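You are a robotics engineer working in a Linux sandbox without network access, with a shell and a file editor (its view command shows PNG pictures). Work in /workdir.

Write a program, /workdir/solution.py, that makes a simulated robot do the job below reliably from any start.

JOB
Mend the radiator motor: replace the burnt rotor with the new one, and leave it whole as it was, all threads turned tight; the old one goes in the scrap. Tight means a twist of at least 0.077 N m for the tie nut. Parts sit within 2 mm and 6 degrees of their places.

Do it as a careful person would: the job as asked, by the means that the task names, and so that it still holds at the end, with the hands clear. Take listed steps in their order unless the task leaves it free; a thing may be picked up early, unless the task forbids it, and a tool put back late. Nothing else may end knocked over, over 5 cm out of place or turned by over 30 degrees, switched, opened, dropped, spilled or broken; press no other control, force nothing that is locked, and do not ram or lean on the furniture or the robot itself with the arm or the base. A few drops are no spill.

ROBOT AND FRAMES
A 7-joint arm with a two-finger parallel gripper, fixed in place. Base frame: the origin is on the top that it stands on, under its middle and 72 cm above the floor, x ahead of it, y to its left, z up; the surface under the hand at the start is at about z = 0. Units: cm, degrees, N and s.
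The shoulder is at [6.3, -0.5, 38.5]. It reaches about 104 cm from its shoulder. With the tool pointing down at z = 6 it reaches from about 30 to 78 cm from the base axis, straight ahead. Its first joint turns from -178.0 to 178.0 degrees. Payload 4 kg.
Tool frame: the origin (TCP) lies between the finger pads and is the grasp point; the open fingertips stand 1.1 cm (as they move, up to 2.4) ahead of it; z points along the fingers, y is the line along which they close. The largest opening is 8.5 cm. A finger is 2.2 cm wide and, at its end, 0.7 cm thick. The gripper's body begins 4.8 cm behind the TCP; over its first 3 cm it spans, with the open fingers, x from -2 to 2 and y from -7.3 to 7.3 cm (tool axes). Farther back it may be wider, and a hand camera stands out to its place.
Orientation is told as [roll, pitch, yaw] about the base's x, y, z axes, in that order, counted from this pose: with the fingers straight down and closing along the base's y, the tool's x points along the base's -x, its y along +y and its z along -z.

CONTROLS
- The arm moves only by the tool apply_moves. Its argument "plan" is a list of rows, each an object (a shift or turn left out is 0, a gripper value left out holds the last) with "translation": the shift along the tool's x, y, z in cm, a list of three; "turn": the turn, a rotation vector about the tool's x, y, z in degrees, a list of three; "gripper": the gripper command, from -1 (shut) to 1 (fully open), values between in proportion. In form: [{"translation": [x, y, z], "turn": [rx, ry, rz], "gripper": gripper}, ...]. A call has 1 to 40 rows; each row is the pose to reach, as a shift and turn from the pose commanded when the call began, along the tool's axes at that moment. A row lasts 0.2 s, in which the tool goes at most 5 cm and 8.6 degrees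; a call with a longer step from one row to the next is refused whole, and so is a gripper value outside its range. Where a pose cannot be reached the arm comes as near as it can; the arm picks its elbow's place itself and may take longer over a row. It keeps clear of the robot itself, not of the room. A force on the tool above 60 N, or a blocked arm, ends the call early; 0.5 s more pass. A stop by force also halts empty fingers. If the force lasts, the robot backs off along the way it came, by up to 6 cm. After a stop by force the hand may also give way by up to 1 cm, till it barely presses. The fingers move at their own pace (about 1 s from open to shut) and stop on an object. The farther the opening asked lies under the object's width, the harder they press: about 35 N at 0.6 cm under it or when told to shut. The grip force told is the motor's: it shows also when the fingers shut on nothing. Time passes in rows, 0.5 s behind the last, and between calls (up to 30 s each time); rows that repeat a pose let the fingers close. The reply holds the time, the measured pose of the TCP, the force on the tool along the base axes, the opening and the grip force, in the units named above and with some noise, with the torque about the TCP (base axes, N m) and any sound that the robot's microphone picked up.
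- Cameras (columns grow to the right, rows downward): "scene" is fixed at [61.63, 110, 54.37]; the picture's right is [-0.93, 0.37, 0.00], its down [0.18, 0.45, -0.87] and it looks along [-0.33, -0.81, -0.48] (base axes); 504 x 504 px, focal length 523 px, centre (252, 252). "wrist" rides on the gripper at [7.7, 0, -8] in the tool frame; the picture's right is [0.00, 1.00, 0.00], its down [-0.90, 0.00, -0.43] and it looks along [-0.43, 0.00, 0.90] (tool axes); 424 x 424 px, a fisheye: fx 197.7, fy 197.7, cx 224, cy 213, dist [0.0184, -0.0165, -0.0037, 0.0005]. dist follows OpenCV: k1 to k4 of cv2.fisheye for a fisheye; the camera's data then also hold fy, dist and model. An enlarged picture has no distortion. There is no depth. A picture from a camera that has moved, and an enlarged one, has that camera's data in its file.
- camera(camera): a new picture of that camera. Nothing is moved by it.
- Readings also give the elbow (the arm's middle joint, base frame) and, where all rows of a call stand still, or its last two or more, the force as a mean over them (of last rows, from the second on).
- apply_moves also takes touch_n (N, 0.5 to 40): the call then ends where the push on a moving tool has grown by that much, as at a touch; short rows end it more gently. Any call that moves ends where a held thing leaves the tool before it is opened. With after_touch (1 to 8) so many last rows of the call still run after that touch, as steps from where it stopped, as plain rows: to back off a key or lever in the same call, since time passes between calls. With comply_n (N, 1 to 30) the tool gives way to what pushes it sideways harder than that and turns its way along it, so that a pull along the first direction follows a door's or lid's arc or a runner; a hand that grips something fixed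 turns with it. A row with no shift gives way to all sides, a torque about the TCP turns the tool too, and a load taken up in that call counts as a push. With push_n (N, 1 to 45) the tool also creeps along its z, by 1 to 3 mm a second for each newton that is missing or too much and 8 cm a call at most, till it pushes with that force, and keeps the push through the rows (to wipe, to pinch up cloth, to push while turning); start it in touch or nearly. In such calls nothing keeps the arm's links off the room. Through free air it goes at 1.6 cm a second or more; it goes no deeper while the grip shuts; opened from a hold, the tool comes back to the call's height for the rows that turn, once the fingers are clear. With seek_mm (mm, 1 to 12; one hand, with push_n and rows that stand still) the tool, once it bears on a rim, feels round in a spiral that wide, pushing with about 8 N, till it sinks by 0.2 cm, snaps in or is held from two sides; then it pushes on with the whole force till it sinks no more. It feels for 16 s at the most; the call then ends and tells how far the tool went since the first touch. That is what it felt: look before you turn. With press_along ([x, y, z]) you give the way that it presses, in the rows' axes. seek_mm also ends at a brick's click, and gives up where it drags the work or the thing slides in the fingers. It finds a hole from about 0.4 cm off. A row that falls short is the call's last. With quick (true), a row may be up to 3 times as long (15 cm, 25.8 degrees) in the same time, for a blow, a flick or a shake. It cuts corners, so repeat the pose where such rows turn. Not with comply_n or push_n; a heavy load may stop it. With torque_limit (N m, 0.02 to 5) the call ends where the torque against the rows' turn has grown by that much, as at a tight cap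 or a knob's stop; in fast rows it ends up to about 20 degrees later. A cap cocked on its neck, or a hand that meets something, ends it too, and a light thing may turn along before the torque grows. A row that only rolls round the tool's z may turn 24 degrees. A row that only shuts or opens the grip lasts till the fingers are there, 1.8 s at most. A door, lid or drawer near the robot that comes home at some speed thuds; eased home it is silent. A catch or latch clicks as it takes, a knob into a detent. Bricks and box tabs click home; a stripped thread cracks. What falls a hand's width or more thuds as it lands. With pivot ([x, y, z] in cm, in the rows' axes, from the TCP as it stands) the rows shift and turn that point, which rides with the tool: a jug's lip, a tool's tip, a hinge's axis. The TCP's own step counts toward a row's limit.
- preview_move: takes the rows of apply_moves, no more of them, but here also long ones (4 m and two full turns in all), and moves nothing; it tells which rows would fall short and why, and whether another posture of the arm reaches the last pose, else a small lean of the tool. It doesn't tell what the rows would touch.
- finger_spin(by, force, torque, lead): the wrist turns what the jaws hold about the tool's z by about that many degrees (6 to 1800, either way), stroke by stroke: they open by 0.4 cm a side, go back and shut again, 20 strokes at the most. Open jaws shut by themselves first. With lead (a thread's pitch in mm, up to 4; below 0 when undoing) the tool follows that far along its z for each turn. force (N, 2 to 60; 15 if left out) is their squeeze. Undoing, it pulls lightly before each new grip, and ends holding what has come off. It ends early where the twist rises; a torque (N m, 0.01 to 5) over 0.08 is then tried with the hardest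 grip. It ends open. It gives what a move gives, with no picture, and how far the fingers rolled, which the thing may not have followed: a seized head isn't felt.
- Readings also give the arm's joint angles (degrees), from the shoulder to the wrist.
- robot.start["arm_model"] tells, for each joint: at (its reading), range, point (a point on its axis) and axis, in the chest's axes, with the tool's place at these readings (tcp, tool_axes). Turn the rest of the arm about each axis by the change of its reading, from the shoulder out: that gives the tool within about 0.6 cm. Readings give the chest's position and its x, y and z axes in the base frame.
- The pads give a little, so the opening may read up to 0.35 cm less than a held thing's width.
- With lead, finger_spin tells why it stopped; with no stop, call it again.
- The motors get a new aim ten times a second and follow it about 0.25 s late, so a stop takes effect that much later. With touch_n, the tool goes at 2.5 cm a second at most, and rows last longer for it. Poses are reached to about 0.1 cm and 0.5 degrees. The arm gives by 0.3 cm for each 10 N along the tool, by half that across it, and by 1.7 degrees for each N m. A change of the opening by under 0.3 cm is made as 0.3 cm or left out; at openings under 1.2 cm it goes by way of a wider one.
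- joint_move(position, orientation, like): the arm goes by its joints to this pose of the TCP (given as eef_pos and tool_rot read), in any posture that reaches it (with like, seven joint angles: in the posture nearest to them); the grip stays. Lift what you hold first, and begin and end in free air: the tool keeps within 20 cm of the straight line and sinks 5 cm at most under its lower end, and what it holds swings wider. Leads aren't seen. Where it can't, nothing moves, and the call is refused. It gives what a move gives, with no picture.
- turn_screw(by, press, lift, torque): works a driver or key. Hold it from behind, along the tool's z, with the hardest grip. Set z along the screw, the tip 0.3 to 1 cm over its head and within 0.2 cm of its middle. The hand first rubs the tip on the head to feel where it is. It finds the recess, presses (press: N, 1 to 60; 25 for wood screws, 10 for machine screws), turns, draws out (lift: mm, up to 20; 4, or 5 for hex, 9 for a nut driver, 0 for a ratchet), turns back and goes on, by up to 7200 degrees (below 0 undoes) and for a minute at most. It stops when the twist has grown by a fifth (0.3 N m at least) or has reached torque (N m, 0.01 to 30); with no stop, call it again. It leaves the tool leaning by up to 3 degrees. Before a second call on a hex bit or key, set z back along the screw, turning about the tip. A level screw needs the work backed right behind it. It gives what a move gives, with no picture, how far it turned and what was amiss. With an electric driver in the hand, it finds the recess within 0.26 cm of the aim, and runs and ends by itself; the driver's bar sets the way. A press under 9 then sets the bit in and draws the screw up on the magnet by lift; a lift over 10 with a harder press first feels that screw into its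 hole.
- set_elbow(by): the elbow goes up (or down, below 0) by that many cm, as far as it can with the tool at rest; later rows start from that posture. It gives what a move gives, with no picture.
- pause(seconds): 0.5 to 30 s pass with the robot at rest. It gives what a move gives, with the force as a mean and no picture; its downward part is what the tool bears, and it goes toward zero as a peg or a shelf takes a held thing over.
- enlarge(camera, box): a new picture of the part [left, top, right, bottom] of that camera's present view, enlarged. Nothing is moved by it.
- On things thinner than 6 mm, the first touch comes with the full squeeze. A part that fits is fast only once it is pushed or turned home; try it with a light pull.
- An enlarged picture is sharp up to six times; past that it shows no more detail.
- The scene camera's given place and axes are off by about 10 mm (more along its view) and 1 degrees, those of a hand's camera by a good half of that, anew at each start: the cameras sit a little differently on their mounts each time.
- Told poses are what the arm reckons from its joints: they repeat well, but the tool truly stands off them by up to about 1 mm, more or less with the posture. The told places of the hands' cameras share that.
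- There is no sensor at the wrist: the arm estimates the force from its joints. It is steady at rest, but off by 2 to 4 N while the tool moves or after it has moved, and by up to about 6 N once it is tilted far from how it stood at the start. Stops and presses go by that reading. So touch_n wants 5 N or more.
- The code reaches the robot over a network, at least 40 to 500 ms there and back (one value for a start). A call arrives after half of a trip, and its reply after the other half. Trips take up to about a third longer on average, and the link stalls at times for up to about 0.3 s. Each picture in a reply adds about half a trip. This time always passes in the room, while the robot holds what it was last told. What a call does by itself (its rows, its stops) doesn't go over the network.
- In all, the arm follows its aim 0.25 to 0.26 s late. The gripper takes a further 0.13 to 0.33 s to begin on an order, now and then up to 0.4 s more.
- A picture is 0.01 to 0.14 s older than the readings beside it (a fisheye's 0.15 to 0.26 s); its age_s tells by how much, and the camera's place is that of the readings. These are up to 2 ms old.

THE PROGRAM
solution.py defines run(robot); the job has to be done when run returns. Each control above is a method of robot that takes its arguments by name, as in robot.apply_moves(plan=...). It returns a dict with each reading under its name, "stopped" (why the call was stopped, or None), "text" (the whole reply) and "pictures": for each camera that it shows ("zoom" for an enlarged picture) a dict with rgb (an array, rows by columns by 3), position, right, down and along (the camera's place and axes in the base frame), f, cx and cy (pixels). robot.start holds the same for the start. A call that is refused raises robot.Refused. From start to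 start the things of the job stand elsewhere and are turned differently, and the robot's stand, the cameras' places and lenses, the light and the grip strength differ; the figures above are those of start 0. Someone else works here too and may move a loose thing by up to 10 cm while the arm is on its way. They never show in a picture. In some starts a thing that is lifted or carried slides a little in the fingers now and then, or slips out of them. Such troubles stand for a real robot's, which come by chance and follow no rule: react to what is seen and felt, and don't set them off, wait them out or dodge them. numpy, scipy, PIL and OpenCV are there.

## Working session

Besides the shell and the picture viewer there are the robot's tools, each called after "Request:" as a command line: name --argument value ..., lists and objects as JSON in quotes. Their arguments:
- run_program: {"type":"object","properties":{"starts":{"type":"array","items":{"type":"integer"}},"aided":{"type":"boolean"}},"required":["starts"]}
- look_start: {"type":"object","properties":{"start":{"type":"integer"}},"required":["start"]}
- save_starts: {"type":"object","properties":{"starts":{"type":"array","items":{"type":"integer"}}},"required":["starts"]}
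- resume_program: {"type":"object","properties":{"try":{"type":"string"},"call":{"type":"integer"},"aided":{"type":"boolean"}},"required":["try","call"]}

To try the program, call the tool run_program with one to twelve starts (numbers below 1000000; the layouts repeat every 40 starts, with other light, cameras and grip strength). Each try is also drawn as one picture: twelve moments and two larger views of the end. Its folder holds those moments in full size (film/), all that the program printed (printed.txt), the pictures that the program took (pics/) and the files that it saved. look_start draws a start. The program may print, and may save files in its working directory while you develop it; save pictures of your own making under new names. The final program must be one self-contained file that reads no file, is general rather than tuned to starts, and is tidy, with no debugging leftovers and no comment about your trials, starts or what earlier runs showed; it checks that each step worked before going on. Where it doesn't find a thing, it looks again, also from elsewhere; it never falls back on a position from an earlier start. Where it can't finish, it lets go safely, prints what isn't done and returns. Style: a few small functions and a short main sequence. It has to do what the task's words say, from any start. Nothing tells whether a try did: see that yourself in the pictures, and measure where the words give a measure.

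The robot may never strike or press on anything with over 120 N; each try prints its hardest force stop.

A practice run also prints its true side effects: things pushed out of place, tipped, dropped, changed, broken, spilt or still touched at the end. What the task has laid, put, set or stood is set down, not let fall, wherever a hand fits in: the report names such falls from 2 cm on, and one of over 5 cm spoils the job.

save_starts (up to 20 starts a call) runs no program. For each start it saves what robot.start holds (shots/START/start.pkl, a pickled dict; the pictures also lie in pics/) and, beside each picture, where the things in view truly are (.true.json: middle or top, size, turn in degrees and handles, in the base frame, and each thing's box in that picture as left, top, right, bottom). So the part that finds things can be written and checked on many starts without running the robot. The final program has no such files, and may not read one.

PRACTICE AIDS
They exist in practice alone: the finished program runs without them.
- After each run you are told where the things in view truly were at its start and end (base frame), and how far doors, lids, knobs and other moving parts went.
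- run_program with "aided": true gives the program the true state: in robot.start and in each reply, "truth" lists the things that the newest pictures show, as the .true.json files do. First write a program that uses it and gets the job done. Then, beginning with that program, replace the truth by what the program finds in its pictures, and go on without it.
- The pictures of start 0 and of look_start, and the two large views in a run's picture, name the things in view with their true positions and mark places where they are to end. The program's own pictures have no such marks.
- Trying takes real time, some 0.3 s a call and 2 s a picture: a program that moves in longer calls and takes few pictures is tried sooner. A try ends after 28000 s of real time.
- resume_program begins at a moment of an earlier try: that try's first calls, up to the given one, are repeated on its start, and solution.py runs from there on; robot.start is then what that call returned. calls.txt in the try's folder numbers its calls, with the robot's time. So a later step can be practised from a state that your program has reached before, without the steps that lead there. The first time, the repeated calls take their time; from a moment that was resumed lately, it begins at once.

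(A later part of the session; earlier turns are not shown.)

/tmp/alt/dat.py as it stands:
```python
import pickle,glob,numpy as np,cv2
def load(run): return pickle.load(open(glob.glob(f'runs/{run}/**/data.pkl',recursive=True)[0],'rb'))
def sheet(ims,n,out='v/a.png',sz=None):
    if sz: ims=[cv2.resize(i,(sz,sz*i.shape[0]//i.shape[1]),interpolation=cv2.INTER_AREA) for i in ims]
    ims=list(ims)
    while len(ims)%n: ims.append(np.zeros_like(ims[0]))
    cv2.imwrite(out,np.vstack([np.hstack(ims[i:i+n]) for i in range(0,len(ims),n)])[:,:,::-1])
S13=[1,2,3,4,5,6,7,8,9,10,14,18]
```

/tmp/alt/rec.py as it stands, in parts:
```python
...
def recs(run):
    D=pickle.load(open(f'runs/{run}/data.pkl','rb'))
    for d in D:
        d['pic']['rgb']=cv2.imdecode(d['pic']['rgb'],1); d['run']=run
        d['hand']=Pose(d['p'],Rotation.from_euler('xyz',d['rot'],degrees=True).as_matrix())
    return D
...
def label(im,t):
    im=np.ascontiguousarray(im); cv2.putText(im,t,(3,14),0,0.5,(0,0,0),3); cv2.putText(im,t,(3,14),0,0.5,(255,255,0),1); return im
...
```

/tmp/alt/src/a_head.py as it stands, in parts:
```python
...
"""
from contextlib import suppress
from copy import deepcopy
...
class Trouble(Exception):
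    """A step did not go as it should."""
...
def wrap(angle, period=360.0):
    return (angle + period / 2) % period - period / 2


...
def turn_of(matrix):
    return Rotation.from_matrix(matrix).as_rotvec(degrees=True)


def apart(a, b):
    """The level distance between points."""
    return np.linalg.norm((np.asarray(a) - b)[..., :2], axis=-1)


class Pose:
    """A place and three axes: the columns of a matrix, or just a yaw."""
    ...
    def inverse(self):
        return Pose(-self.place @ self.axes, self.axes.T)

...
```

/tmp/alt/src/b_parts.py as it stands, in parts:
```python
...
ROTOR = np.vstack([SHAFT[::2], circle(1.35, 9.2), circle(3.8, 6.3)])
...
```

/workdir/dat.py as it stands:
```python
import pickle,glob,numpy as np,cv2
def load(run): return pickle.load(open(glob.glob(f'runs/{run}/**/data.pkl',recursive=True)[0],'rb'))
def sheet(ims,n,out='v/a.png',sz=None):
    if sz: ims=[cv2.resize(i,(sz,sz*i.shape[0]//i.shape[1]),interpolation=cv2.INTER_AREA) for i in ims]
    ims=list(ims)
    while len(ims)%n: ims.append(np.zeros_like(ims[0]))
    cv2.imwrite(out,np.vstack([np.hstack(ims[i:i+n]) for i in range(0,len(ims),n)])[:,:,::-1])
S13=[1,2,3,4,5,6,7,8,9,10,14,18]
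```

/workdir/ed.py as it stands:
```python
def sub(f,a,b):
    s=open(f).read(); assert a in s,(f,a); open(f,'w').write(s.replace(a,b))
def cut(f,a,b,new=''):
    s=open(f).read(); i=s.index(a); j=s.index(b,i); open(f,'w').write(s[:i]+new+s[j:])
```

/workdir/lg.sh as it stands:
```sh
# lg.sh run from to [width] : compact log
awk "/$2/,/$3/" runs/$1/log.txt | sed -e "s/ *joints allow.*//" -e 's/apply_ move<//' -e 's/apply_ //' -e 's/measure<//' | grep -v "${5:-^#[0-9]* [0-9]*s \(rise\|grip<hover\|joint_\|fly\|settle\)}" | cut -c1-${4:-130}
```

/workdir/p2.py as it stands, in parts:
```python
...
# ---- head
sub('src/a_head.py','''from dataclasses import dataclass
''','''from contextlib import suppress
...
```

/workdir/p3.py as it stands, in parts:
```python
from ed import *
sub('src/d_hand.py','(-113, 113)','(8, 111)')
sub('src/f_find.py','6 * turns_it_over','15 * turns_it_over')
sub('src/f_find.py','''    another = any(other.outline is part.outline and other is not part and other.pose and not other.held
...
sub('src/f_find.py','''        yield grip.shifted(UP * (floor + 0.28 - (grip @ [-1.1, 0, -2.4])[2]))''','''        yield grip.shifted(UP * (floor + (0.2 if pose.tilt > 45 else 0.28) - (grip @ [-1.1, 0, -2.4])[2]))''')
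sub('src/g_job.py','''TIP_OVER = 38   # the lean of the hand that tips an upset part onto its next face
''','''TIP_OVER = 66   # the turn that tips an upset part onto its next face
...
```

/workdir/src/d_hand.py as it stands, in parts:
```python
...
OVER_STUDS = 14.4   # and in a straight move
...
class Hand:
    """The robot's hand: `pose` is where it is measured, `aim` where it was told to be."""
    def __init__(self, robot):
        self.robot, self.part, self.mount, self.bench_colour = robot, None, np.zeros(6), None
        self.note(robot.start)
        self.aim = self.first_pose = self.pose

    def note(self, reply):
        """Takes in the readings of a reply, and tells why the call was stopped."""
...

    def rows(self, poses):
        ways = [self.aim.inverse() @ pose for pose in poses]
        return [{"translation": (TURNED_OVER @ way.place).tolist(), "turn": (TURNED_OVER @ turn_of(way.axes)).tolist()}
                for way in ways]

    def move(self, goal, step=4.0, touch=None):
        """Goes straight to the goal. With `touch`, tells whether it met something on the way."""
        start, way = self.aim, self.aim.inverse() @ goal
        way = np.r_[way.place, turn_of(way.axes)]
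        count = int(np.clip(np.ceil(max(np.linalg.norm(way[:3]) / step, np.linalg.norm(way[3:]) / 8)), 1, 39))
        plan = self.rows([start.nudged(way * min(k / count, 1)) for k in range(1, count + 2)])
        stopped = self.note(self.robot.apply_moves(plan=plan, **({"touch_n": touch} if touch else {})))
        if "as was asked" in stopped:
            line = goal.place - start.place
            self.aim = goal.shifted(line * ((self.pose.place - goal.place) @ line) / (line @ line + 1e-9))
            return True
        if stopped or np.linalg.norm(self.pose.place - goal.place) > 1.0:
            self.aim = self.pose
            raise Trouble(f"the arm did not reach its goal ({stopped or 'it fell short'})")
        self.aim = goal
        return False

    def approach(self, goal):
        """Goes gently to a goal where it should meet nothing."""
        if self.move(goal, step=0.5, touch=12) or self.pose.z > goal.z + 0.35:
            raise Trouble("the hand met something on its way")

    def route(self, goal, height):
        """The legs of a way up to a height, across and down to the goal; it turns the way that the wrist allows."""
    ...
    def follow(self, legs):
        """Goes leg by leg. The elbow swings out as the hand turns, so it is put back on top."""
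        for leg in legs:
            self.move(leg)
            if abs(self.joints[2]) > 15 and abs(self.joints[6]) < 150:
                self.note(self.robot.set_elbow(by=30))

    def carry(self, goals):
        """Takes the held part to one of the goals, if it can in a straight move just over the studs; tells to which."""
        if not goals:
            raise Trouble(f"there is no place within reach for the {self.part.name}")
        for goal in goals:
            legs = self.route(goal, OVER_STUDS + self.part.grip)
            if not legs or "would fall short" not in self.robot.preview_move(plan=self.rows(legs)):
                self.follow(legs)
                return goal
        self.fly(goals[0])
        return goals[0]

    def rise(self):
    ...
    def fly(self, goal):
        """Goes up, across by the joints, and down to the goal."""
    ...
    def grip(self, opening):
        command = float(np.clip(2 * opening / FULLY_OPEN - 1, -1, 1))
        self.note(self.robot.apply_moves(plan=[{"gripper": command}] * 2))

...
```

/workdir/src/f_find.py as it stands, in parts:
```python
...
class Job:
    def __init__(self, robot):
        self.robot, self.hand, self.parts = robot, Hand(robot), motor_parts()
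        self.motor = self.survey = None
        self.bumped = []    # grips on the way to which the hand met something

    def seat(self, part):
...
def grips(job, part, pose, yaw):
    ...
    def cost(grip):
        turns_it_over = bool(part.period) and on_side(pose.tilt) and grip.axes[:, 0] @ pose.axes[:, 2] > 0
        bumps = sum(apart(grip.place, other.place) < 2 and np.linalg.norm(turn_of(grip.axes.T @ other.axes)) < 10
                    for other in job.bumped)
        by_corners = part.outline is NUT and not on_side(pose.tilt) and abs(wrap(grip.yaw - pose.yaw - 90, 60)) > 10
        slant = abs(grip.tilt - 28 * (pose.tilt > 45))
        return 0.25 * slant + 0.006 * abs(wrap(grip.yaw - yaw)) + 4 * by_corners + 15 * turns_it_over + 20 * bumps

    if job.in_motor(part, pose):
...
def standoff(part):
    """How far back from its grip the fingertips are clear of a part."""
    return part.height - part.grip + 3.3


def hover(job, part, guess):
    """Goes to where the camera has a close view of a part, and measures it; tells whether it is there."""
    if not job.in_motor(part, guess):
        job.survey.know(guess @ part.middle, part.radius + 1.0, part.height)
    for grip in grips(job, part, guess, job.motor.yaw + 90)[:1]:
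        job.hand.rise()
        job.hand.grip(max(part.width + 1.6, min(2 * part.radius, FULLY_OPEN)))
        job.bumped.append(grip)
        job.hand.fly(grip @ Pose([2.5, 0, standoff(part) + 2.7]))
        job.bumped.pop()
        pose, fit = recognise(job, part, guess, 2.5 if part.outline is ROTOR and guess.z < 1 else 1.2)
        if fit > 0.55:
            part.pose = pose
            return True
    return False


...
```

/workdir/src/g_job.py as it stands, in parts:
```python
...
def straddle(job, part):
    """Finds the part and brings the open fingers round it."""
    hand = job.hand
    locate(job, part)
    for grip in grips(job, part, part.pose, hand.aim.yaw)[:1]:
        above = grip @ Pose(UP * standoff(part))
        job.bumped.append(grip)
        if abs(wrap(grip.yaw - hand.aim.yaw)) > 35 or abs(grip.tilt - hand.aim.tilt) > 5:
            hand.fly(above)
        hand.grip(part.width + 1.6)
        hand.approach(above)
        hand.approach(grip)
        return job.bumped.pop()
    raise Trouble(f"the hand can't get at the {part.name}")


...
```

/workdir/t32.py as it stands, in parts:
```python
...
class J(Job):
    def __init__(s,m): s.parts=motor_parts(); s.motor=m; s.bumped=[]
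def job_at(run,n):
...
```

Request:
run_program --starts '[1004,2001,3002,4009,5010,6012,7017,8020,9023,10024,11027,12034]'

```text
start 1004: the program ran to its end; ended at 1487 s after 476 calls; force stops 0; side effects: none; picture: runs/035_start1004/film.png
truly, at the start (base frame, cm): new rotor middle [38.0, 32.5, 5.5], turned -54.0 degrees; brush plate middle [29.7, 39.6, 10.1], turned 45.0 degrees; end cover middle [29.7, 39.6, 11.7], turned 45.0 degrees; tie nut middle [25.7, 35.6, 12.8], turned 45.0 degrees; tie nut middle [33.7, 43.6, 12.8], turned 45.0 degrees; scrap top [49.5, 53.7, 0.4], turned 45.0 degrees; leaflet middle [5.6, 52.6, 13.3], turned 42.0 degrees; old pulley middle [15.6, 24.0, 1.7], turned 45.0 degrees; scrap tray middle [49.5, 53.7, 2.0], turned 45.0 degrees
truly, at the end (base frame, cm): brush plate middle [29.8, 39.5, 10.1], turned 45.0 degrees; end cover middle [29.7, 39.6, 11.6], turned 45.0 degrees; tie nut middle [25.7, 35.6, 12.8], turned -107.0 degrees; tie nut middle [33.7, 43.6, 12.8], turned 17.0 degrees; burnt rotor middle [49.1, 55.1, 4.0], turned 29.0 degrees; scrap top [49.5, 53.7, 0.4], turned 45.0 degrees; scrap tray middle [49.5, 53.7, 2.0], turned 45.0 degrees; old pulley middle [15.6, 24.0, 1.7], turned 45.0 degrees; leaflet middle [5.6, 52.6, 13.3], turned 42.0 degrees; old pulley middle [36.8, 70.7, 1.7], turned 45.0 degrees
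[1487s #476] The motor is mended.

start 2001: the program ran to its end; ended at 876 s after 308 calls; force stops 0; side effects: none; picture: runs/035_start2001/film.png
truly, at the start (base frame, cm): new rotor middle [28.0, 29.0, 5.5], turned 125.0 degrees; brush plate middle [28.0, 54.0, 10.1], turned 90.0 degrees; end cover middle [28.0, 54.0, 11.7], turned 90.0 degrees; tie nut middle [28.0, 48.3, 12.8], turned 90.0 degrees; tie nut middle [28.0, 59.7, 12.8], turned 90.0 degrees; scrap top [32.0, 78.0, 0.4], turned 90.0 degrees; old pulley middle [28.0, 29.0, 1.7], turned 125.0 degrees
truly, at the end (base frame, cm): new rotor middle [28.0, 29.0, 5.5], turned 125.0 degrees; brush plate middle [13.6, 47.5, 0.8], turned 90.0 degrees; white spacer middle [38.8, 48.8, 0.5], turned 90.0 degrees; end cover middle [11.6, 62.9, 2.1], turned 85.0 degrees; tie nut middle [26.8, 40.4, 0.5], turned -30.0 degrees; tie nut middle [42.6, 54.5, 0.5], turned -29.0 degrees; burnt rotor middle [40.4, 57.5, 3.6], turned 74.0 degrees; scrap top [32.0, 78.0, 0.4], turned 90.0 degrees; scrap tray middle [32.0, 78.0, 2.0], turned 90.0 degrees; old pulley middle [28.0, 29.0, 1.7], turned 125.0 degrees; old pulley middle [11.0, 81.0, 1.7], turned 90.0 degrees
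[804s #265] scrap: the arm did not reach its goal (it fell short)
[805s #266] scrap: the arm did not reach its goal (it fell short)
[817s #274] scrap: the arm did not reach its goal (it fell short)
[830s #283] scrap: the arm did not reach its goal (it fell short)
[844s #292] scrap: the arm did not reach its goal (it fell short)
[858s #301] scrap: the arm did not reach its goal (it fell short)
[876s #308] Not done: scrap burnt rotor, fit new rotor, fit brush plate, fit spacer, fit end cover, screw_on first tie nut, screw_on second tie nut

start 3002: the program ran to its end; ended at 1466 s after 469 calls; force stops 0; side effects: none; picture: runs/035_start3002/film.png
truly, at the start (base frame, cm): new rotor middle [70.9, -34.4, 5.5], turned 138.0 degrees; brush plate middle [52.3, -19.8, 10.1], turned 135.0 degrees; end cover middle [52.3, -19.8, 11.7], turned 135.0 degrees; tie nut middle [56.4, -23.8, 12.8], turned 135.0 degrees; tie nut middle [48.3, -15.8, 12.8], turned 135.0 degrees; scrap top [38.2, 0.0, 0.4], turned 135.0 degrees; leaflet middle [36.6, -49.3, 13.3], turned 123.0 degrees; old pulley middle [70.9, -34.4, 1.7], turned 138.0 degrees
truly, at the end (base frame, cm): brush plate middle [52.4, -19.8, 10.1], turned 135.0 degrees; end cover middle [52.4, -19.8, 11.6], turned 135.0 degrees; tie nut middle [56.4, -23.8, 12.8], turned 113.0 degrees; tie nut middle [48.3, -15.8, 12.8], turned -23.0 degrees; burnt rotor middle [37.3, -0.3, 4.0], turned 134.0 degrees; scrap top [38.2, 0.0, 0.4], turned 135.0 degrees; old pulley middle [70.9, -34.4, 1.7], turned 138.0 degrees; leaflet middle [36.6, -49.3, 13.3], turned 123.0 degrees; scrap tray middle [38.2, 0.0, 2.0], turned 135.0 degrees; old pulley middle [21.2, -12.7, 1.7], turned 135.0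 degrees
[1466s #469] The motor is mended.

start 4009: the program ran to its end; ended at 1491 s after 463 calls; force stops 0; side effects: none; picture: runs/035_start4009/film.png
truly, at the start (base frame, cm): new rotor middle [32.1, 19.2, 5.5], turned 64.0 degrees; brush plate middle [43.8, 32.5, 10.1], turned 45.0 degrees; end cover middle [43.8, 32.5, 11.7], turned 45.0 degrees; tie nut middle [39.8, 28.5, 12.8], turned 45.0 degrees; tie nut middle [47.9, 36.6, 12.8], turned 45.0 degrees; scrap top [63.6, 46.7, 0.4], turned 45.0 degrees; leaflet middle [18.6, 42.9, 13.3], turned 30.0 degrees
truly, at the end (base frame, cm): brush plate middle [43.9, 32.6, 10.1], turned 45.0 degrees; end cover middle [43.8, 32.6, 11.6], turned 45.0 degrees; tie nut middle [39.8, 28.5, 12.8], turned 75.0 degrees; tie nut middle [47.9, 36.6, 12.8], turned 12.0 degrees; burnt rotor middle [64.5, 46.8, 4.0], turned 76.0 degrees; scrap top [63.6, 46.7, 0.4], turned 45.0 degrees; old pulley middle [32.1, 19.2, 1.7], turned 64.0 degrees; leaflet middle [18.6, 42.9, 13.3], turned 30.0 degrees; scrap tray middle [63.6, 46.7, 2.0], turned 45.0 degrees; old pulley middle [50.9, 63.6, 1.7], turned 45.0 degrees
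[1491s #463] The motor is mended.

start 5010: the program ran to its end; ended at 1487 s after 463 calls; force stops 0; side effects: none; picture: runs/035_start5010/film.png
truly, at the start (base frame, cm): new rotor middle [34.0, 9.6, 5.5], turned 54.0 degrees; brush plate middle [58.0, 18.4, 10.1], turned 45.0 degrees; end cover middle [58.0, 18.4, 11.7], turned 45.0 degrees; tie nut middle [54.0, 14.4, 12.8], turned 45.0 degrees; tie nut middle [62.0, 22.4, 12.8], turned 45.0 degrees; scrap top [77.8, 32.5, 0.4], turned 45.0 degrees; old pulley middle [34.0, 9.6, 1.7], turned 54.0 degrees
truly, at the end (base frame, cm): brush plate middle [58.0, 18.5, 10.1], turned 45.0 degrees; end cover middle [58.0, 18.4, 11.6], turned 45.0 degrees; tie nut middle [54.0, 14.4, 12.8], turned -162.0 degrees; tie nut middle [62.0, 22.4, 12.8], turned -164.0 degrees; burnt rotor middle [78.8, 32.8, 4.0], turned 76.0 degrees; scrap top [77.8, 32.5, 0.4], turned 45.0 degrees; old pulley middle [34.0, 9.6, 1.7], turned 54.0 degrees; scrap tray middle [77.8, 32.5, 2.0], turned 45.0 degrees; leaflet middle [38.6, 49.6, 13.3], turned 43.0 degrees; old pulley middle [65.1, 49.5, 1.7], turned 45.0 degrees
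[1487s #463] The motor is mended.

start 6012: the program ran to its end; ended at 1451 s after 470 calls; force stops 0; side effects: none; picture: runs/035_start6012/film.png
truly, at the start (base frame, cm): new rotor middle [74.1, 21.2, 5.5], turned -155.0 degrees; brush plate middle [51.0, 23.0, 10.1], turned 180.0 degrees; end cover middle [51.0, 23.0, 11.7], turned 180.0 degrees; tie nut middle [56.7, 23.0, 12.8], turned 180.0 degrees; tie nut middle [45.3, 23.0, 12.8], turned 180.0 degrees; scrap top [27.0, 27.0, 0.4], turned 180.0 degrees; leaflet middle [58.5, -4.0, 13.3], turned 170.0 degrees
truly, at the end (base frame, cm): brush plate middle [51.0, 23.0, 10.1], turned -180.0 degrees; end cover middle [51.0, 23.0, 11.6], turned 180.0 degrees; tie nut middle [56.7, 23.0, 12.8], turned -26.0 degrees; tie nut middle [45.3, 23.0, 12.8], turned 29.0 degrees; burnt rotor middle [27.7, 26.1, 4.0], turned -178.0 degrees; scrap top [27.0, 27.0, 0.4], turned 180.0 degrees; old pulley middle [74.1, 21.2, 1.7], turned -155.0 degrees; leaflet middle [58.5, -4.0, 13.3], turned 170.0 degrees; scrap tray middle [27.0, 27.0, 2.0], turned 180.0 degrees; old pulley middle [24.0, 6.0, 1.7], turned 180.0 degrees
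[1451s #470] The motor is mended.

start 7017: the program ran to its end; ended at 1482 s after 524 calls; force stops 0; side effects: none; picture: runs/035_start7017/film.png
truly, at the start (base frame, cm): new rotor middle [33.4, 26.1, 5.5], turned 107.0 degrees; brush plate middle [28.0, 49.0, 10.1], turned 90.0 degrees; end cover middle [28.0, 49.0, 11.7], turned 90.0 degrees; tie nut middle [28.0, 43.3, 12.8], turned 90.0 degrees; tie nut middle [28.0, 54.7, 12.8], turned 90.0 degrees; scrap top [32.0, 73.0, 0.4], turned 90.0 degrees; leaflet middle [2.2, 46.7, 13.3], turned 82.0 degrees
truly, at the end (base frame, cm): brush plate middle [28.0, 49.0, 10.1], turned 90.0 degrees; end cover middle [28.0, 49.0, 11.6], turned 90.0 degrees; tie nut middle [28.0, 43.3, 12.8], turned -117.0 degrees; tie nut middle [28.0, 54.7, 12.8], turned -62.0 degrees; burnt rotor middle [32.2, 69.0, 4.0], turned 158.0 degrees; scrap top [32.0, 73.0, 0.4], turned 90.0 degrees; leaflet middle [2.2, 46.7, 13.3], turned 82.0 degrees; old pulley middle [33.4, 26.1, 1.7], turned 107.0 degrees; scrap tray middle [32.0, 73.0, 2.0], turned 90.0 degrees; old pulley middle [11.0, 76.0, 1.7], turned 90.0 degrees
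[1482s #524] The motor is mended.

start 8020: the program ran to its end; ended at 1555 s after 482 calls; force stops 0; side effects: none; picture: runs/035_start8020/film.png
truly, at the start (base frame, cm): new rotor middle [35.0, -16.3, 5.5], turned 26.0 degrees; brush plate middle [54.0, -18.0, 10.1], turned 0.0 degrees; end cover middle [54.0, -18.0, 11.7], turned 0.0 degrees; tie nut middle [48.3, -18.0, 12.8], turned 0.0 degrees; tie nut middle [59.7, -18.0, 12.8], turned 0.0 degrees; scrap top [78.0, -22.0, 0.4], turned 0.0 degrees; old pulley middle [35.0, -16.3, 1.7], turned 26.0 degrees
truly, at the end (base frame, cm): brush plate middle [54.0, -18.0, 10.1], turned 0.0 degrees; end cover middle [54.0, -18.0, 11.6], turned 0.0 degrees; tie nut middle [48.3, -18.0, 12.8], turned -25.0 degrees; tie nut middle [59.7, -18.0, 12.8], turned 150.0 degrees; burnt rotor middle [78.0, -23.2, 4.0], turned 29.0 degrees; scrap top [78.0, -22.0, 0.4], turned 0.0 degrees; old pulley middle [35.0, -16.3, 1.7], turned 26.0 degrees; leaflet middle [50.2, 7.9, 13.3], turned 10.0 degrees; scrap tray middle [78.0, -22.0, 2.0], turned 0.0 degrees; old pulley middle [81.0, -1.0, 1.7], turned 0.0 degrees
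[1555s #482] The motor is mended.

start 9023: the program ran to its end; ended at 1539 s after 466 calls; force stops 0; side effects: none; picture: runs/035_start9023/film.png
truly, at the start (base frame, cm): new rotor middle [69.8, -27.8, 5.5], turned 149.0 degrees; brush plate middle [52.3, -19.8, 10.1], turned 135.0 degrees; end cover middle [52.3, -19.8, 11.7], turned 135.0 degrees; tie nut middle [56.4, -23.8, 12.8], turned 135.0 degrees; tie nut middle [48.3, -15.8, 12.8], turned 135.0 degrees; scrap top [38.2, 0.0, 0.4], turned 135.0 degrees; scrap tray middle [38.2, 0.0, 2.0], turned 135.0 degrees
truly, at the end (base frame, cm): brush plate middle [52.4, -19.8, 10.1], turned 135.0 degrees; end cover middle [52.3, -19.7, 11.6], turned 135.0 degrees; tie nut middle [56.4, -23.8, 12.8], turned 114.0 degrees; tie nut middle [48.3, -15.8, 12.8], turned -17.0 degrees; burnt rotor middle [37.2, -0.3, 4.0], turned 135.0 degrees; scrap top [38.2, 0.0, 0.4], turned 135.0 degrees; old pulley middle [69.8, -27.8, 1.7], turned 149.0 degrees; scrap tray middle [38.2, 0.0, 2.0], turned 135.0 degrees; leaflet middle [18.8, -38.5, 13.3], turned 142.0 degrees; old pulley middle [21.2, -12.7, 1.7], turned 135.0 degrees
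[1539s #466] The motor is mended.

start 10024: the program ran to its end; ended at 1426 s after 463 calls; force stops 0; side effects: none; picture: runs/035_start10024/film.png
truly, at the start (base frame, cm): new rotor middle [37.9, 10.2, 5.5], turned 71.0 degrees; brush plate middle [50.9, 25.5, 10.1], turned 45.0 degrees; end cover middle [50.9, 25.5, 11.7], turned 45.0 degrees; tie nut middle [46.9, 21.4, 12.8], turned 45.0 degrees; tie nut middle [54.9, 29.5, 12.8], turned 45.0 degrees; scrap top [70.7, 39.6, 0.4], turned 45.0 degrees; leaflet middle [29.6, 37.9, 13.3], turned 35.0 degrees; old pulley middle [37.9, 10.2, 1.7], turned 71.0 degrees
truly, at the end (base frame, cm): brush plate middle [50.9, 25.4, 10.1], turned 45.0 degrees; end cover middle [50.9, 25.5, 11.6], turned 45.0 degrees; tie nut middle [46.9, 21.4, 12.8], turned 10.0 degrees; tie nut middle [54.9, 29.5, 12.8], turned -106.0 degrees; burnt rotor middle [71.3, 39.5, 4.0], turned 74.0 degrees; scrap top [70.7, 39.6, 0.4], turned 45.0 degrees; old pulley middle [37.9, 10.2, 1.7], turned 71.0 degrees; leaflet middle [29.6, 37.9, 13.3], turned 35.0 degrees; scrap tray middle [70.7, 39.6, 2.0], turned 45.0 degrees; old pulley middle [58.0, 56.6, 1.7], turned 45.0 degrees
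[1426s #463] The motor is mended.

start 11027: the program ran to its end; ended at 1430 s after 469 calls; force stops 0; side effects: none; picture: runs/035_start11027/film.png
truly, at the start (base frame, cm): new rotor middle [35.4, 19.4, 5.5], turned 108.0 degrees; brush plate middle [33.0, 39.0, 10.1], turned 90.0 degrees; end cover middle [33.0, 39.0, 11.7], turned 90.0 degrees; tie nut middle [33.0, 33.3, 12.8], turned 90.0 degrees; tie nut middle [33.0, 44.7, 12.8], turned 90.0 degrees; scrap top [37.0, 63.0, 0.4], turned 90.0 degrees; leaflet middle [8.9, 36.3, 13.3], turned 92.0 degrees; old pulley middle [16.0, 66.0, 1.7], turned 90.0 degrees
truly, at the end (base frame, cm): brush plate middle [33.0, 39.0, 10.1], turned 90.0 degrees; end cover middle [33.0, 39.0, 11.6], turned 90.0 degrees; tie nut middle [33.0, 33.3, 12.8], turned -56.0 degrees; tie nut middle [33.0, 44.7, 12.8], turned -64.0 degrees; burnt rotor middle [36.5, 59.7, 4.2], turned 100.0 degrees; old pulley middle [35.4, 19.4, 1.7], turned 108.0 degrees; leaflet middle [8.9, 36.3, 13.3], turned 92.0 degrees; scrap tray middle [37.0, 63.0, 2.0], turned 90.0 degrees; old pulley middle [16.0, 66.0, 1.7], turned 90.0 degrees
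[1430s #469] The motor is mended.

start 12034: the program ran to its end; ended at 1552 s after 472 calls; force stops 0; side effects: none; picture: runs/035_start12034/film.png
truly, at the start (base frame, cm): new rotor middle [72.2, -27.7, 5.5], turned 171.0 degrees; brush plate middle [52.3, -19.8, 10.1], turned 135.0 degrees; end cover middle [52.3, -19.8, 11.7], turned 135.0 degrees; tie nut middle [56.4, -23.8, 12.8], turned 135.0 degrees; tie nut middle [48.3, -15.8, 12.8], turned 135.0 degrees; scrap top [38.2, 0.0, 0.4], turned 135.0 degrees; leaflet middle [18.4, -40.3, 13.3], turned 133.0 degrees; old pulley middle [21.2, -12.7, 1.7], turned 135.0 degrees; scrap tray middle [38.2, 0.0, 2.0], turned 135.0 degrees
truly, at the end (base frame, cm): brush plate middle [52.4, -19.8, 10.1], turned 135.0 degrees; end cover middle [52.3, -19.8, 11.6], turned 135.0 degrees; tie nut middle [56.4, -23.8, 12.8], turned 113.0 degrees; tie nut middle [48.3, -15.8, 12.8], turned -17.0 degrees; burnt rotor middle [37.4, -0.3, 4.0], turned 134.0 degrees; scrap top [38.2, 0.0, 0.4], turned 135.0 degrees; old pulley middle [72.2, -27.7, 1.7], turned 171.0 degrees; scrap tray middle [38.2, 0.0, 2.0], turned 135.0 degrees; leaflet middle [18.4, -40.3, 13.3], turned 133.0 degrees; old pulley middle [21.2, -12.7, 1.7], turned 135.0 degrees
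[1552s #472] The motor is mended.
```

```bash
cd /workdir; sh lg.sh 035_start2001 "===== scrap" "===== clear" 190 "^xxxx" | head -48; grep -A12 "===== clear" runs/035_start2001/log.txt | cut -c1-150
```

```text
===== scrap burnt rotor real 533
#247 773s rise<fly m[-6.35 16.89 19.94] y89.8 t0.1 F[0 0 0] w8.49 q[1 -84] 
#248 776s joint_ swing<fly<take_survey m[-0.06 -0.02 37.93] y89.8 t0.1 F[-0 1 -1] w8.49 q[2 -67] 
#249 777s fly<take_survey m[-0.02 -0.01 38.00] y89.8 t0.1 F[-0 1 -0] w8.49 q[2 -67] 
   match #251 find_tray<scrap scrap tray score 0.97 m[23.77 -4.12 0.00] y0.0 t0.0
#252 780s grip<hover<locate m[-0.02 -0.00 38.01] y89.8 t0.1 F[-0 1 -0] w7.6 q[2 -67] 
#253 782s joint_ swing<fly<hover m[-0.00 2.52 19.90] y89.8 t0.1 F[0 0 -1] w7.6 q[1 -70] 
#254 784s approach<fly m[0.05 2.47 18.59] y89.8 t0.1 F[0 0 0] w7.6 q[1 -70] 
   RECOG burnt rotor fit 0.92 m[-0.01 -0.04 1.62] y0.0 t0.0 rotor
#256 786s grip<straddle<take_hold m[0.06 2.47 18.62] y89.8 t0.1 F[0 0 0] w4.28 q[1 -70] 
#257 789s approach<straddle m[-0.03 -0.05 15.89] y89.8 t0.1 F[-1 1 -1] w4.28 q[1 -67] 
#258 792s approach<straddle m[-0.03 -0.05 11.79] y89.8 t0.1 F[-0 0 -0] w4.28 q[1 -67] 
#259 794s grip<take_hold<pick m[-0.00 -0.06 11.83] y89.8 t0.1 F[-0 1 0] w2.67 q[1 -67] 
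#260 796s pick<scrap m[-0.02 -0.01 16.02] y89.8 t0.1 F[0 1 -5] w2.67 q[1 -67] 
#262 798s follow<carry m[-0.06 -0.06 24.60] y89.8 t0.1 F[-0 0 -5] w2.67 q[1 -67] 
#263 800s follow<carry m[11.96 -2.03 24.59] y112.4 t15.0 F[-0 -0 -4] w2.67 q[3 -56] 
#264 802s follow<carry m[23.82 -4.13 24.48] y135.0 t29.9 F[0 -1 -4] w2.67 q[2 -39] 
#265 804s follow<carry m[23.47 -4.08 13.14] y135.2 t29.4 F[-0 -0 -5] w2.67 q[4 -44] 
PRINT scrap: the arm did not reach its goal (it fell short)
#266 805s rise<fly m[23.68 -4.20 29.14] y134.9 t30.2 F[1 -0 -4] w2.67 q[2 -37] 
PRINT scrap: the arm did not reach its goal (it fell short)
#267 808s joint_ swing<fly<take_survey m[-0.03 -0.03 38.01] y89.8 t0.2 F[0 2 -4] w2.67 q[1 -68] 
#268 810s fly<take_survey m[-0.00 -0.00 38.01] y89.9 t0.2 F[0 2 -4] w2.67 q[1 -68] 
   match #270 find_tray<scrap scrap tray score 0.97 m[24.05 -4.12 0.00] y0.0 t0.0
#272 813s follow<carry m[12.11 -2.02 31.28] y112.4 t14.9 F[0 0 -4] w2.67 q[2 -54] 
#273 815s follow<carry m[24.10 -4.21 24.63] y134.9 t30.0 F[0 1 -4] w2.67 q[2 -39] 
#274 817s follow<carry m[23.69 -4.13 12.91] y135.2 t29.2 F[1 0 -6] w2.67 q[4 -43] 
PRINT scrap: the arm did not reach its goal (it fell short)
#275 819s rise<fly m[23.68 -4.11 27.70] y135.2 t29.2 F[0 -0 -5] w2.67 q[1 -37] 
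#276 822s joint_ swing<fly<take_survey m[0.06 0.06 37.96] y90.1 t0.1 F[-1 0 -4] w2.67 q[1 -67] 
#277 824s fly<take_survey m[0.04 0.05 37.97] y90.0 t0.1 F[-1 0 -4] w2.67 q[1 -67] 
   match #279 find_tray<scrap scrap tray score 0.97 m[24.04 -4.12 0.00] y0.0 t0.0
#281 827s follow<carry m[12.04 -2.05 31.32] y112.3 t14.9 F[-0 1 -4] w2.67 q[2 -54] 
#282 829s follow<carry m[24.10 -4.15 24.53] y134.9 t29.9 F[0 -0 -4] w2.67 q[1 -39] 
#283 830s follow<carry m[23.60 -4.10 12.60] y135.3 t29.0 F[-0 -1 -6] w2.67 q[3 -43] 
PRINT scrap: the arm did not reach its goal (it fell short)
#284 832s rise<fly m[23.61 -4.07 27.53] y135.3 t29.0 F[0 -1 -5] w2.67 q[1 -37] 
#285 835s joint_ swing<fly<take_survey m[-0.01 -0.03 38.03] y89.8 t0.2 F[-0 0 -4] w2.67 q[1 -68] 
#286 836s fly<take_survey m[0.02 -0.01 37.98] y89.9 t0.2 F[0 0 -4] w2.67 q[1 -68] 
   match #288 find_tray<scrap scrap tray score 0.98 m[24.05 -4.12 0.00] y0.0 t0.0
#290 840s follow<carry m[12.12 -2.07 31.29] y112.4 t14.8 F[-0 0 -5] w2.67 q[1 -54] 
#291 842s follow<carry m[24.15 -4.22 24.67] y135.0 t30.0 F[-0 -1 -5] w2.67 q[1 -39] 
#292 844s follow<carry m[23.74 -4.15 13.02] y135.3 t29.3 F[0 -1 -5] w2.67 q[3 -44] 
PRINT scrap: the arm did not reach its goal (it fell short)
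#293 846s rise<fly m[23.65 -4.18 27.44] y135.3 t29.1 F[1 -1 -4] w2.67 q[1 -37] 
#294 849s joint_ swing<fly<take_survey m[0.08 -0.04 38.03] y90.0 t0.3 F[1 0 -5] w2.67 q[0 -68] 
#295 850s fly<take_survey m[0.08 -0.04 38.03] y90.0 t0.3 F[1 -0 -5] w2.67 q[0 -68] 
   match #297 find_tray<scrap scrap tray score 0.98 m[23.81 -4.11 0.00] y0.0 t0.0
===== clear_away real 582
#303 860s apply_ move<follow<carry m[23.43 -4.17 25.31] y135.1 t29.3 F[1 1 -6] w2.67 q[1 -39] 
#304 862s apply_ move<follow<carry m[5.77 -8.12 25.85] y120.3 t15.3 F[-2 0 -5] w2.67 q[-1 -42] 
#305 870s apply_ move<clear_away m[5.93 -8.19 9.94] y120.3 t15.5 F[-0 1 -2] w2.67 q[2 -46] stopped in row 29: TOUCH
#306 872s apply_ grip<let_go<clear_away m[5.86 -8.12 9.83] y120.3 t15.4 F[0 0 0] w4.31 q[2 -46] 
#307 874s apply_ move<let_go<clear_away m[5.26 -7.17 13.80] y120.3 t15.4 F[-0 -1 0] w4.31 q[1 -46] 
#308 876s apply_ move<rise<clear_away m[5.24 -7.22 19.78] y120.3 t15.4 F[0 -1 1] w4.31 q[1 -44] 
PRINT Not done: scrap burnt rotor, fit new rotor, fit brush plate, fit spacer, fit end cover, screw_on first tie nut, screw_on second tie nut
real 589.7691512107849
```

View /workdir/runs/035_start2001/film.png

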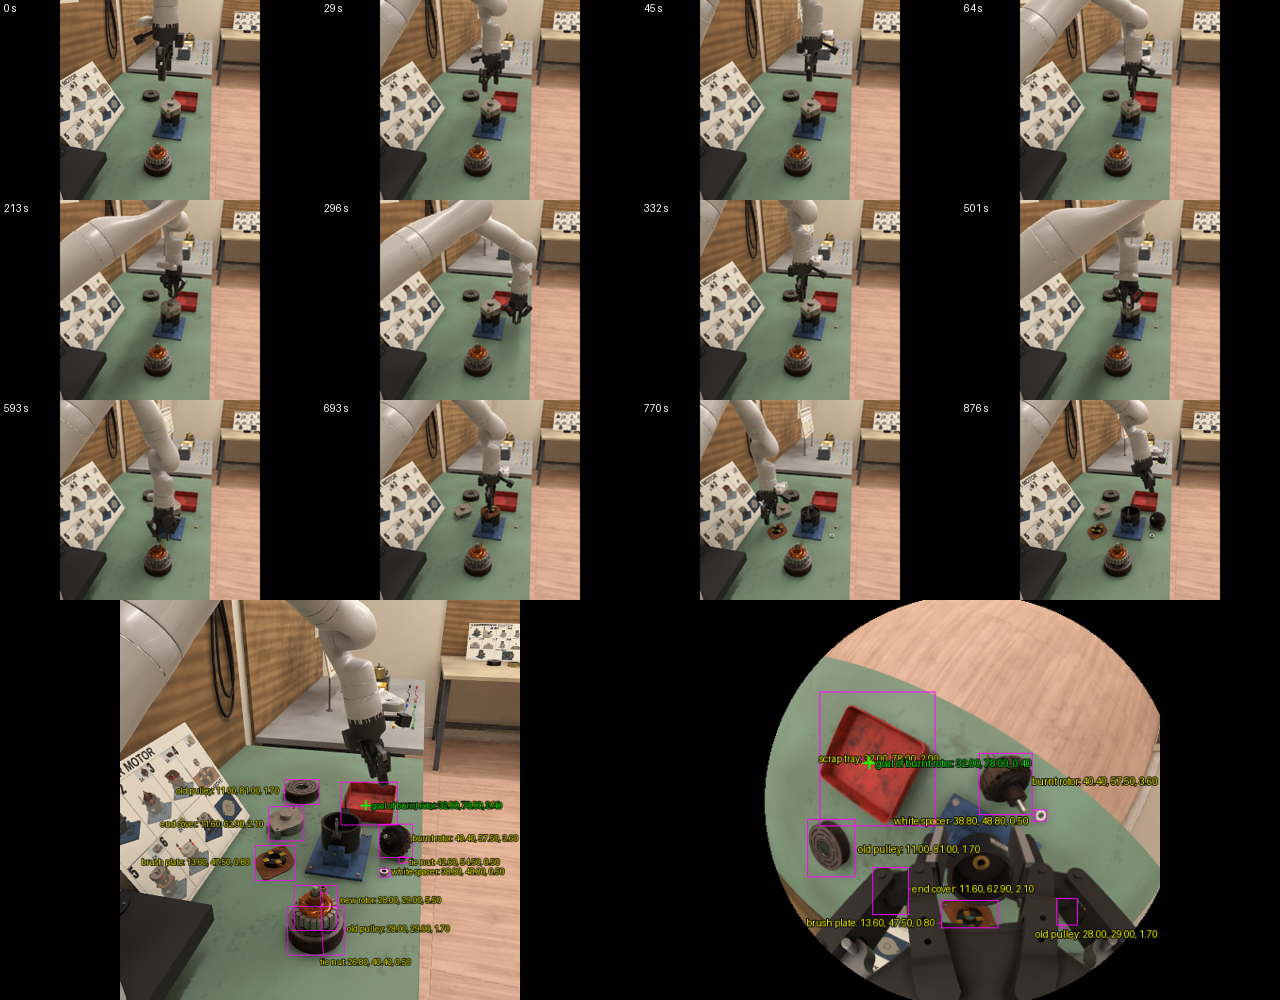

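```bash
cd /workdir && cat > t40.py <<'E'
from rec import *
import sys
ims=[]
for run in sys.argv[1:]:
    D=[d for d in recs(run) if 'find_tray' in d['who'] and d['who'].startswith('zoom')]
    ims.append(label(D[-1]['pic']['rgb'].copy(),run))
sheet(ims,3)
E
python t40.py 035_start11027 035_start7017 033_start79 035_start1004 035_start3002 033_start66; for r in 035_start11027 035_start7017 033_start79 035_start3002; do grep "scrap\|lay_down" runs/$r/log.txt | grep "move<scrap\|lay_down\|let_go" | cut -c1-140; echo; done
```

```text
#233 717s apply_ move<scrap m[23.69 -3.93 9.42] y89.9 t29.9 F[-2 -1 -3] w2.66 q[16 -89] stopped in row 18: TOUCH
#234 719s apply_ move<lay_down<scrap m[23.76 -2.56 8.53] y89.8 t30.1 F[-0 -2 -1] w2.66 q[17 -91] 
#235 721s apply_ move<lay_down<scrap m[23.76 -1.42 7.39] y89.8 t30.1 F[-2 -1 -1] w2.66 q[17 -92] 
#236 723s apply_ grip<let_go<scrap m[23.67 -1.48 7.17] y89.8 t30.1 F[-2 -1 -1] w4.37 q[17 -92] 
#237 725s apply_ move<let_go<scrap m[23.71 0.67 10.75] y89.8 t30.1 F[-3 1 -1] w4.37 q[17 -92] 

#268 736s apply_ move<scrap m[24.06 -3.93 8.30] y119.9 t30.1 F[-2 0 -1] w2.67 q[10 -65] 
#269 737s apply_ move<lay_down<scrap m[23.80 -3.49 7.78] y120.0 t30.0 F[-1 -0 -2] w2.67 q[10 -66] 
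#270 739s apply_ move<lay_down<scrap m[23.60 -3.15 7.42] y119.9 t30.5 F[2 1 1] w2.67 q[11 -67] 
#271 740s apply_ grip<let_go<scrap m[23.58 -3.11 7.32] y119.8 t29.8 F[-1 2 -0] w4.37 q[11 -67] 
#272 742s apply_ move<let_go<scrap m[22.50 -1.30 10.88] y119.8 t29.8 F[-1 0 -1] w4.37 q[11 -67] 

#231 728s apply_ move<scrap m[-24.01 3.64 9.45] y45.0 t30.1 F[2 -0 -4] w2.69 q[-6 76] stopped in row 19: TOUCH
#232 729s apply_ move<lay_down<scrap m[-22.98 4.71 8.71] y44.9 t30.2 F[2 0 1] w2.69 q[-8 78] 
#233 731s apply_ move<lay_down<scrap m[-22.22 5.45 7.56] y44.9 t30.6 F[1 3 0] w2.69 q[-9 81] 
#234 733s apply_ grip<let_go<scrap m[-22.18 5.51 7.50] y44.8 t30.8 F[1 1 0] w4.35 q[-10 81] 
#235 735s apply_ move<let_go<scrap m[-20.70 6.88 10.93] y44.9 t30.1 F[2 0 -1] w4.35 q[-9 80] 

#233 756s apply_ move<scrap m[23.81 -4.12 9.36] y89.8 t29.8 F[1 0 -4] w2.69 q[5 19] stopped in row 19: TOUCH
#234 758s apply_ move<lay_down<scrap m[23.90 -5.44 8.50] y89.9 t30.3 F[0 1 1] w2.69 q[4 18] 
#235 759s apply_ move<lay_down<scrap m[23.90 -6.47 7.38] y89.8 t30.5 F[0 -2 -0] w2.69 q[4 18] 
#236 762s apply_ grip<let_go<scrap m[23.91 -6.52 7.39] y89.8 t30.3 F[1 -1 0] w4.33 q[4 18] 
#237 764s apply_ move<let_go<scrap m[23.90 -8.57 10.84] y90.1 t30.0 F[1 -0 -0] w4.33 q[3 19] 
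```

View /workdir/v/a.png

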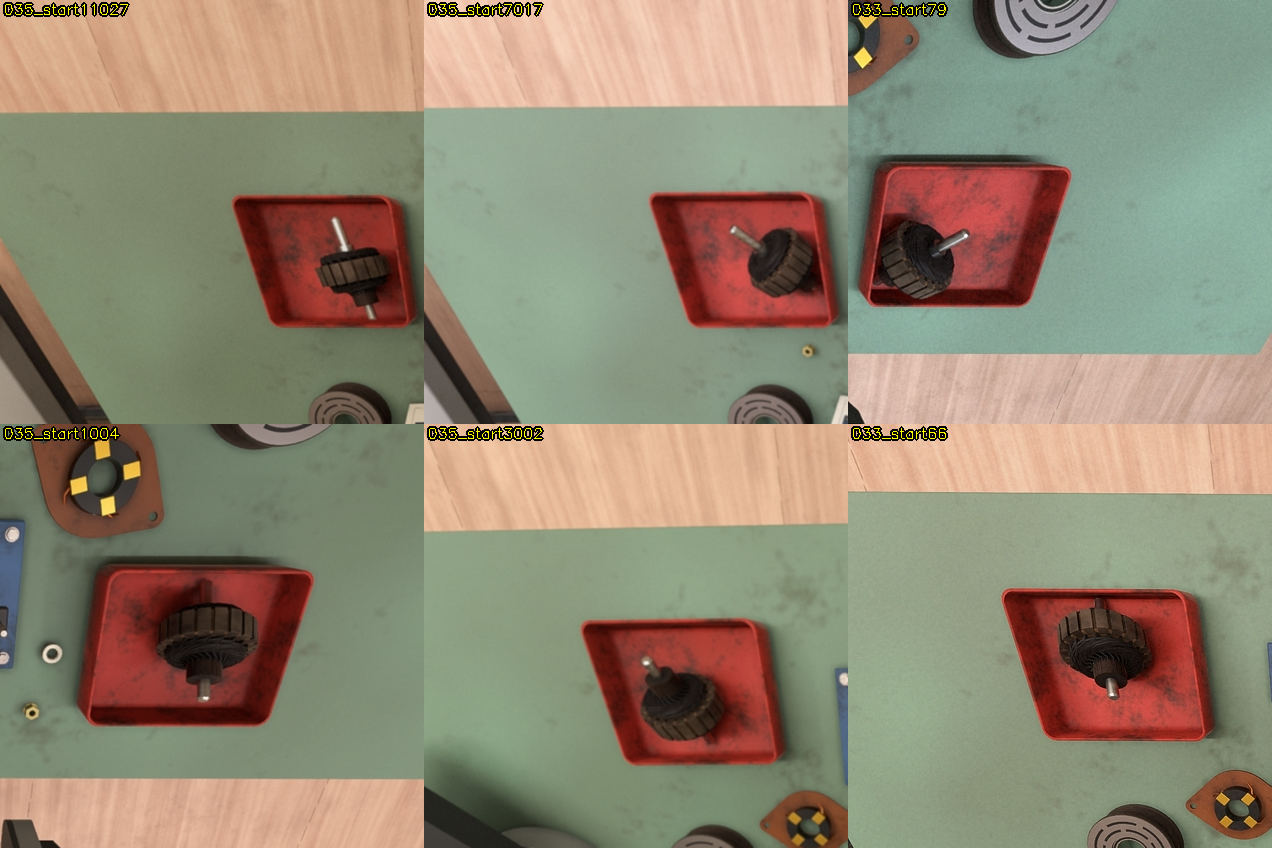

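```bash
cd /workdir && python - <<'E'
from ed import *
h='src/d_hand.py'; f='src/f_find.py'; g='src/g_job.py'
sub('src/a_head.py',"from contextlib import suppress","from contextlib import contextmanager, suppress")
sub(h,"""        self.aim = self.first_pose = self.pose
""","""        self.aim = self.first_pose = self.pose
        self.troubled = []
""")
sub(h,"""    def rows(self, poses):""",'''    @contextmanager
    def trying(self, goal):
        """Keeps a goal in mind if there is trouble on the way to it."""
        self.troubled.append(goal)
        yield
        self.troubled.pop()

    def troubles_at(self, goal):
        ways = [goal.inverse() @ other for other in self.troubled]
        return sum(apart(way.place, 0) < 2 and np.linalg.norm(turn_of(way.axes)) < 10 for way in ways)

    def rows(self, poses):''')
sub(h,"""        if stopped or np.linalg.norm(self.pose.place - goal.place) > 1.0:
""","""        if not stopped and np.linalg.norm(self.pose.place - goal.place) > 0.5:
            stopped = self.note(self.robot.pause(seconds=1.5))     # a stretched arm sways
        if stopped or np.linalg.norm(self.pose.place - goal.place) > 1.0:
""")
sub(h,"            self.move(leg)\n","            self.move(leg, step=2.0 if self.part.outline is ROTOR else 4.0)\n")
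sub(h,"""        for goal in goals:
            legs = self.route(goal, OVER_STUDS + self.part.grip)
            if not legs or "would fall short" not in self.robot.preview_move(plan=self.rows(legs)):
                self.follow(legs)
                return goal
        self.fly(goals[0])
        return goals[0]
""","""        goals = sorted(goals, key=self.troubles_at)
        for goal in goals:
            legs = self.route(goal, OVER_STUDS + self.part.grip)
            if not legs or "would fall short" not in self.robot.preview_move(plan=self.rows(legs)):
                with self.trying(goal):
                    self.follow(legs)
                return goal
        with self.trying(goals[0]):
            self.fly(goals[0])
        return goals[0]
""")
sub(f,"        self.bumped = []    # grips on the way to which the hand met something\n","")
cut(f,"        bumps = sum(","        by_corners =")
sub(f,"""        return 0.25 * slant + 0.006 * abs(wrap(grip.yaw - yaw)) + 4 * by_corners + 15 * turns_it_over + 20 * bumps
""","""        return (0.25 * slant + 0.006 * abs(wrap(grip.yaw - yaw)) + 4 * by_corners + 15 * turns_it_over
                + 20 * job.hand.troubles_at(grip))
""")
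sub(f,"""        job.bumped.append(grip)
        job.hand.fly(grip @ Pose([2.5, 0, standoff(part) + 2.7]))
        job.bumped.pop()
""","""        with job.hand.trying(grip):
            job.hand.fly(grip @ Pose([2.5, 0, standoff(part) + 2.7]))
""")
cut(g,"        job.bumped.append(grip)\n",'    raise Trouble(f"the hand can','''        with hand.trying(grip):
            if abs(wrap(grip.yaw - hand.aim.yaw)) > 35 or abs(grip.tilt - hand.aim.tilt) > 5:
                hand.fly(above)
            hand.grip(part.width + 1.6)
            hand.approach(above)
            return hand.approach(grip)
''')
sub('t32.py',"s.bumped=[]","s.hand=Hand.__new__(Hand); s.hand.troubled=[]")
E
grep -n bumped src/*.py; sed -n 1,25p src/g_job.py; sh build.sh dev; grep -h "TOUCH\|approach\|move<" runs/035_*/log.txt | wc -l
```

```text
# ---------------------------------------------------------------- handling

TIGHT = 0.14    # N m
TIP_OVER = 66   # the turn that tips an upset part onto its next face


def straddle(job, part):
    """Finds the part and brings the open fingers round it."""
    hand = job.hand
    locate(job, part)
    for grip in grips(job, part, part.pose, hand.aim.yaw)[:1]:
        above = grip @ Pose(UP * standoff(part))
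        with hand.trying(grip):
            if abs(wrap(grip.yaw - hand.aim.yaw)) > 35 or abs(grip.tilt - hand.aim.tilt) > 5:
                hand.fly(above)
            hand.grip(part.width + 1.6)
            hand.approach(above)
            return hand.approach(grip)
    raise Trouble(f"the hand can't get at the {part.name}")


def take_hold(job, part):
    """Closes the fingers on a part; a nut on its stud is turned off it."""
    hand = job.hand
    for _ in range(7):
1320 solution.py
2734
```

```bash
cd /workdir && for d in runs/028_* runs/030_* runs/033_* runs/035_*; do awk -v d=${d#runs/} '/===== fit (end cover|brush plate)/{f=1;n=$4} f&&/ insert<fit|move<insert/{match($0,/ y-?[0-9.]+/); y=substr($0,RSTART+2,RLENGTH-2); match($0,/q\[[^]]*\]/); printf "%s:%s y%s %s\n",d,n,y,substr($0,RSTART,RLENGTH); f=0}' $d/log.txt; done > /tmp/y.txt; wc -l /tmp/y.txt; awk '{y=substr($2,2)+0; if (y<80||y>100) print}' /tmp/y.txt; awk '{gsub(/\]/,"",$4); print int($4/10)*10}' /tmp/y.txt | sort -n | uniq -c | tr '\n' ' '
```

```text
90 /tmp/y.txt
030_start43:plate y-89.9 q[17 -104]
030_start53:cover y-90.2 q[2 -115]
030_start73:cover y-90.2 q[-10 101]
      1 -110       1 -100       6 -80      16 -70      24 -60       7 -50       6 50      19 60       5 70       4 80       1 100 
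```

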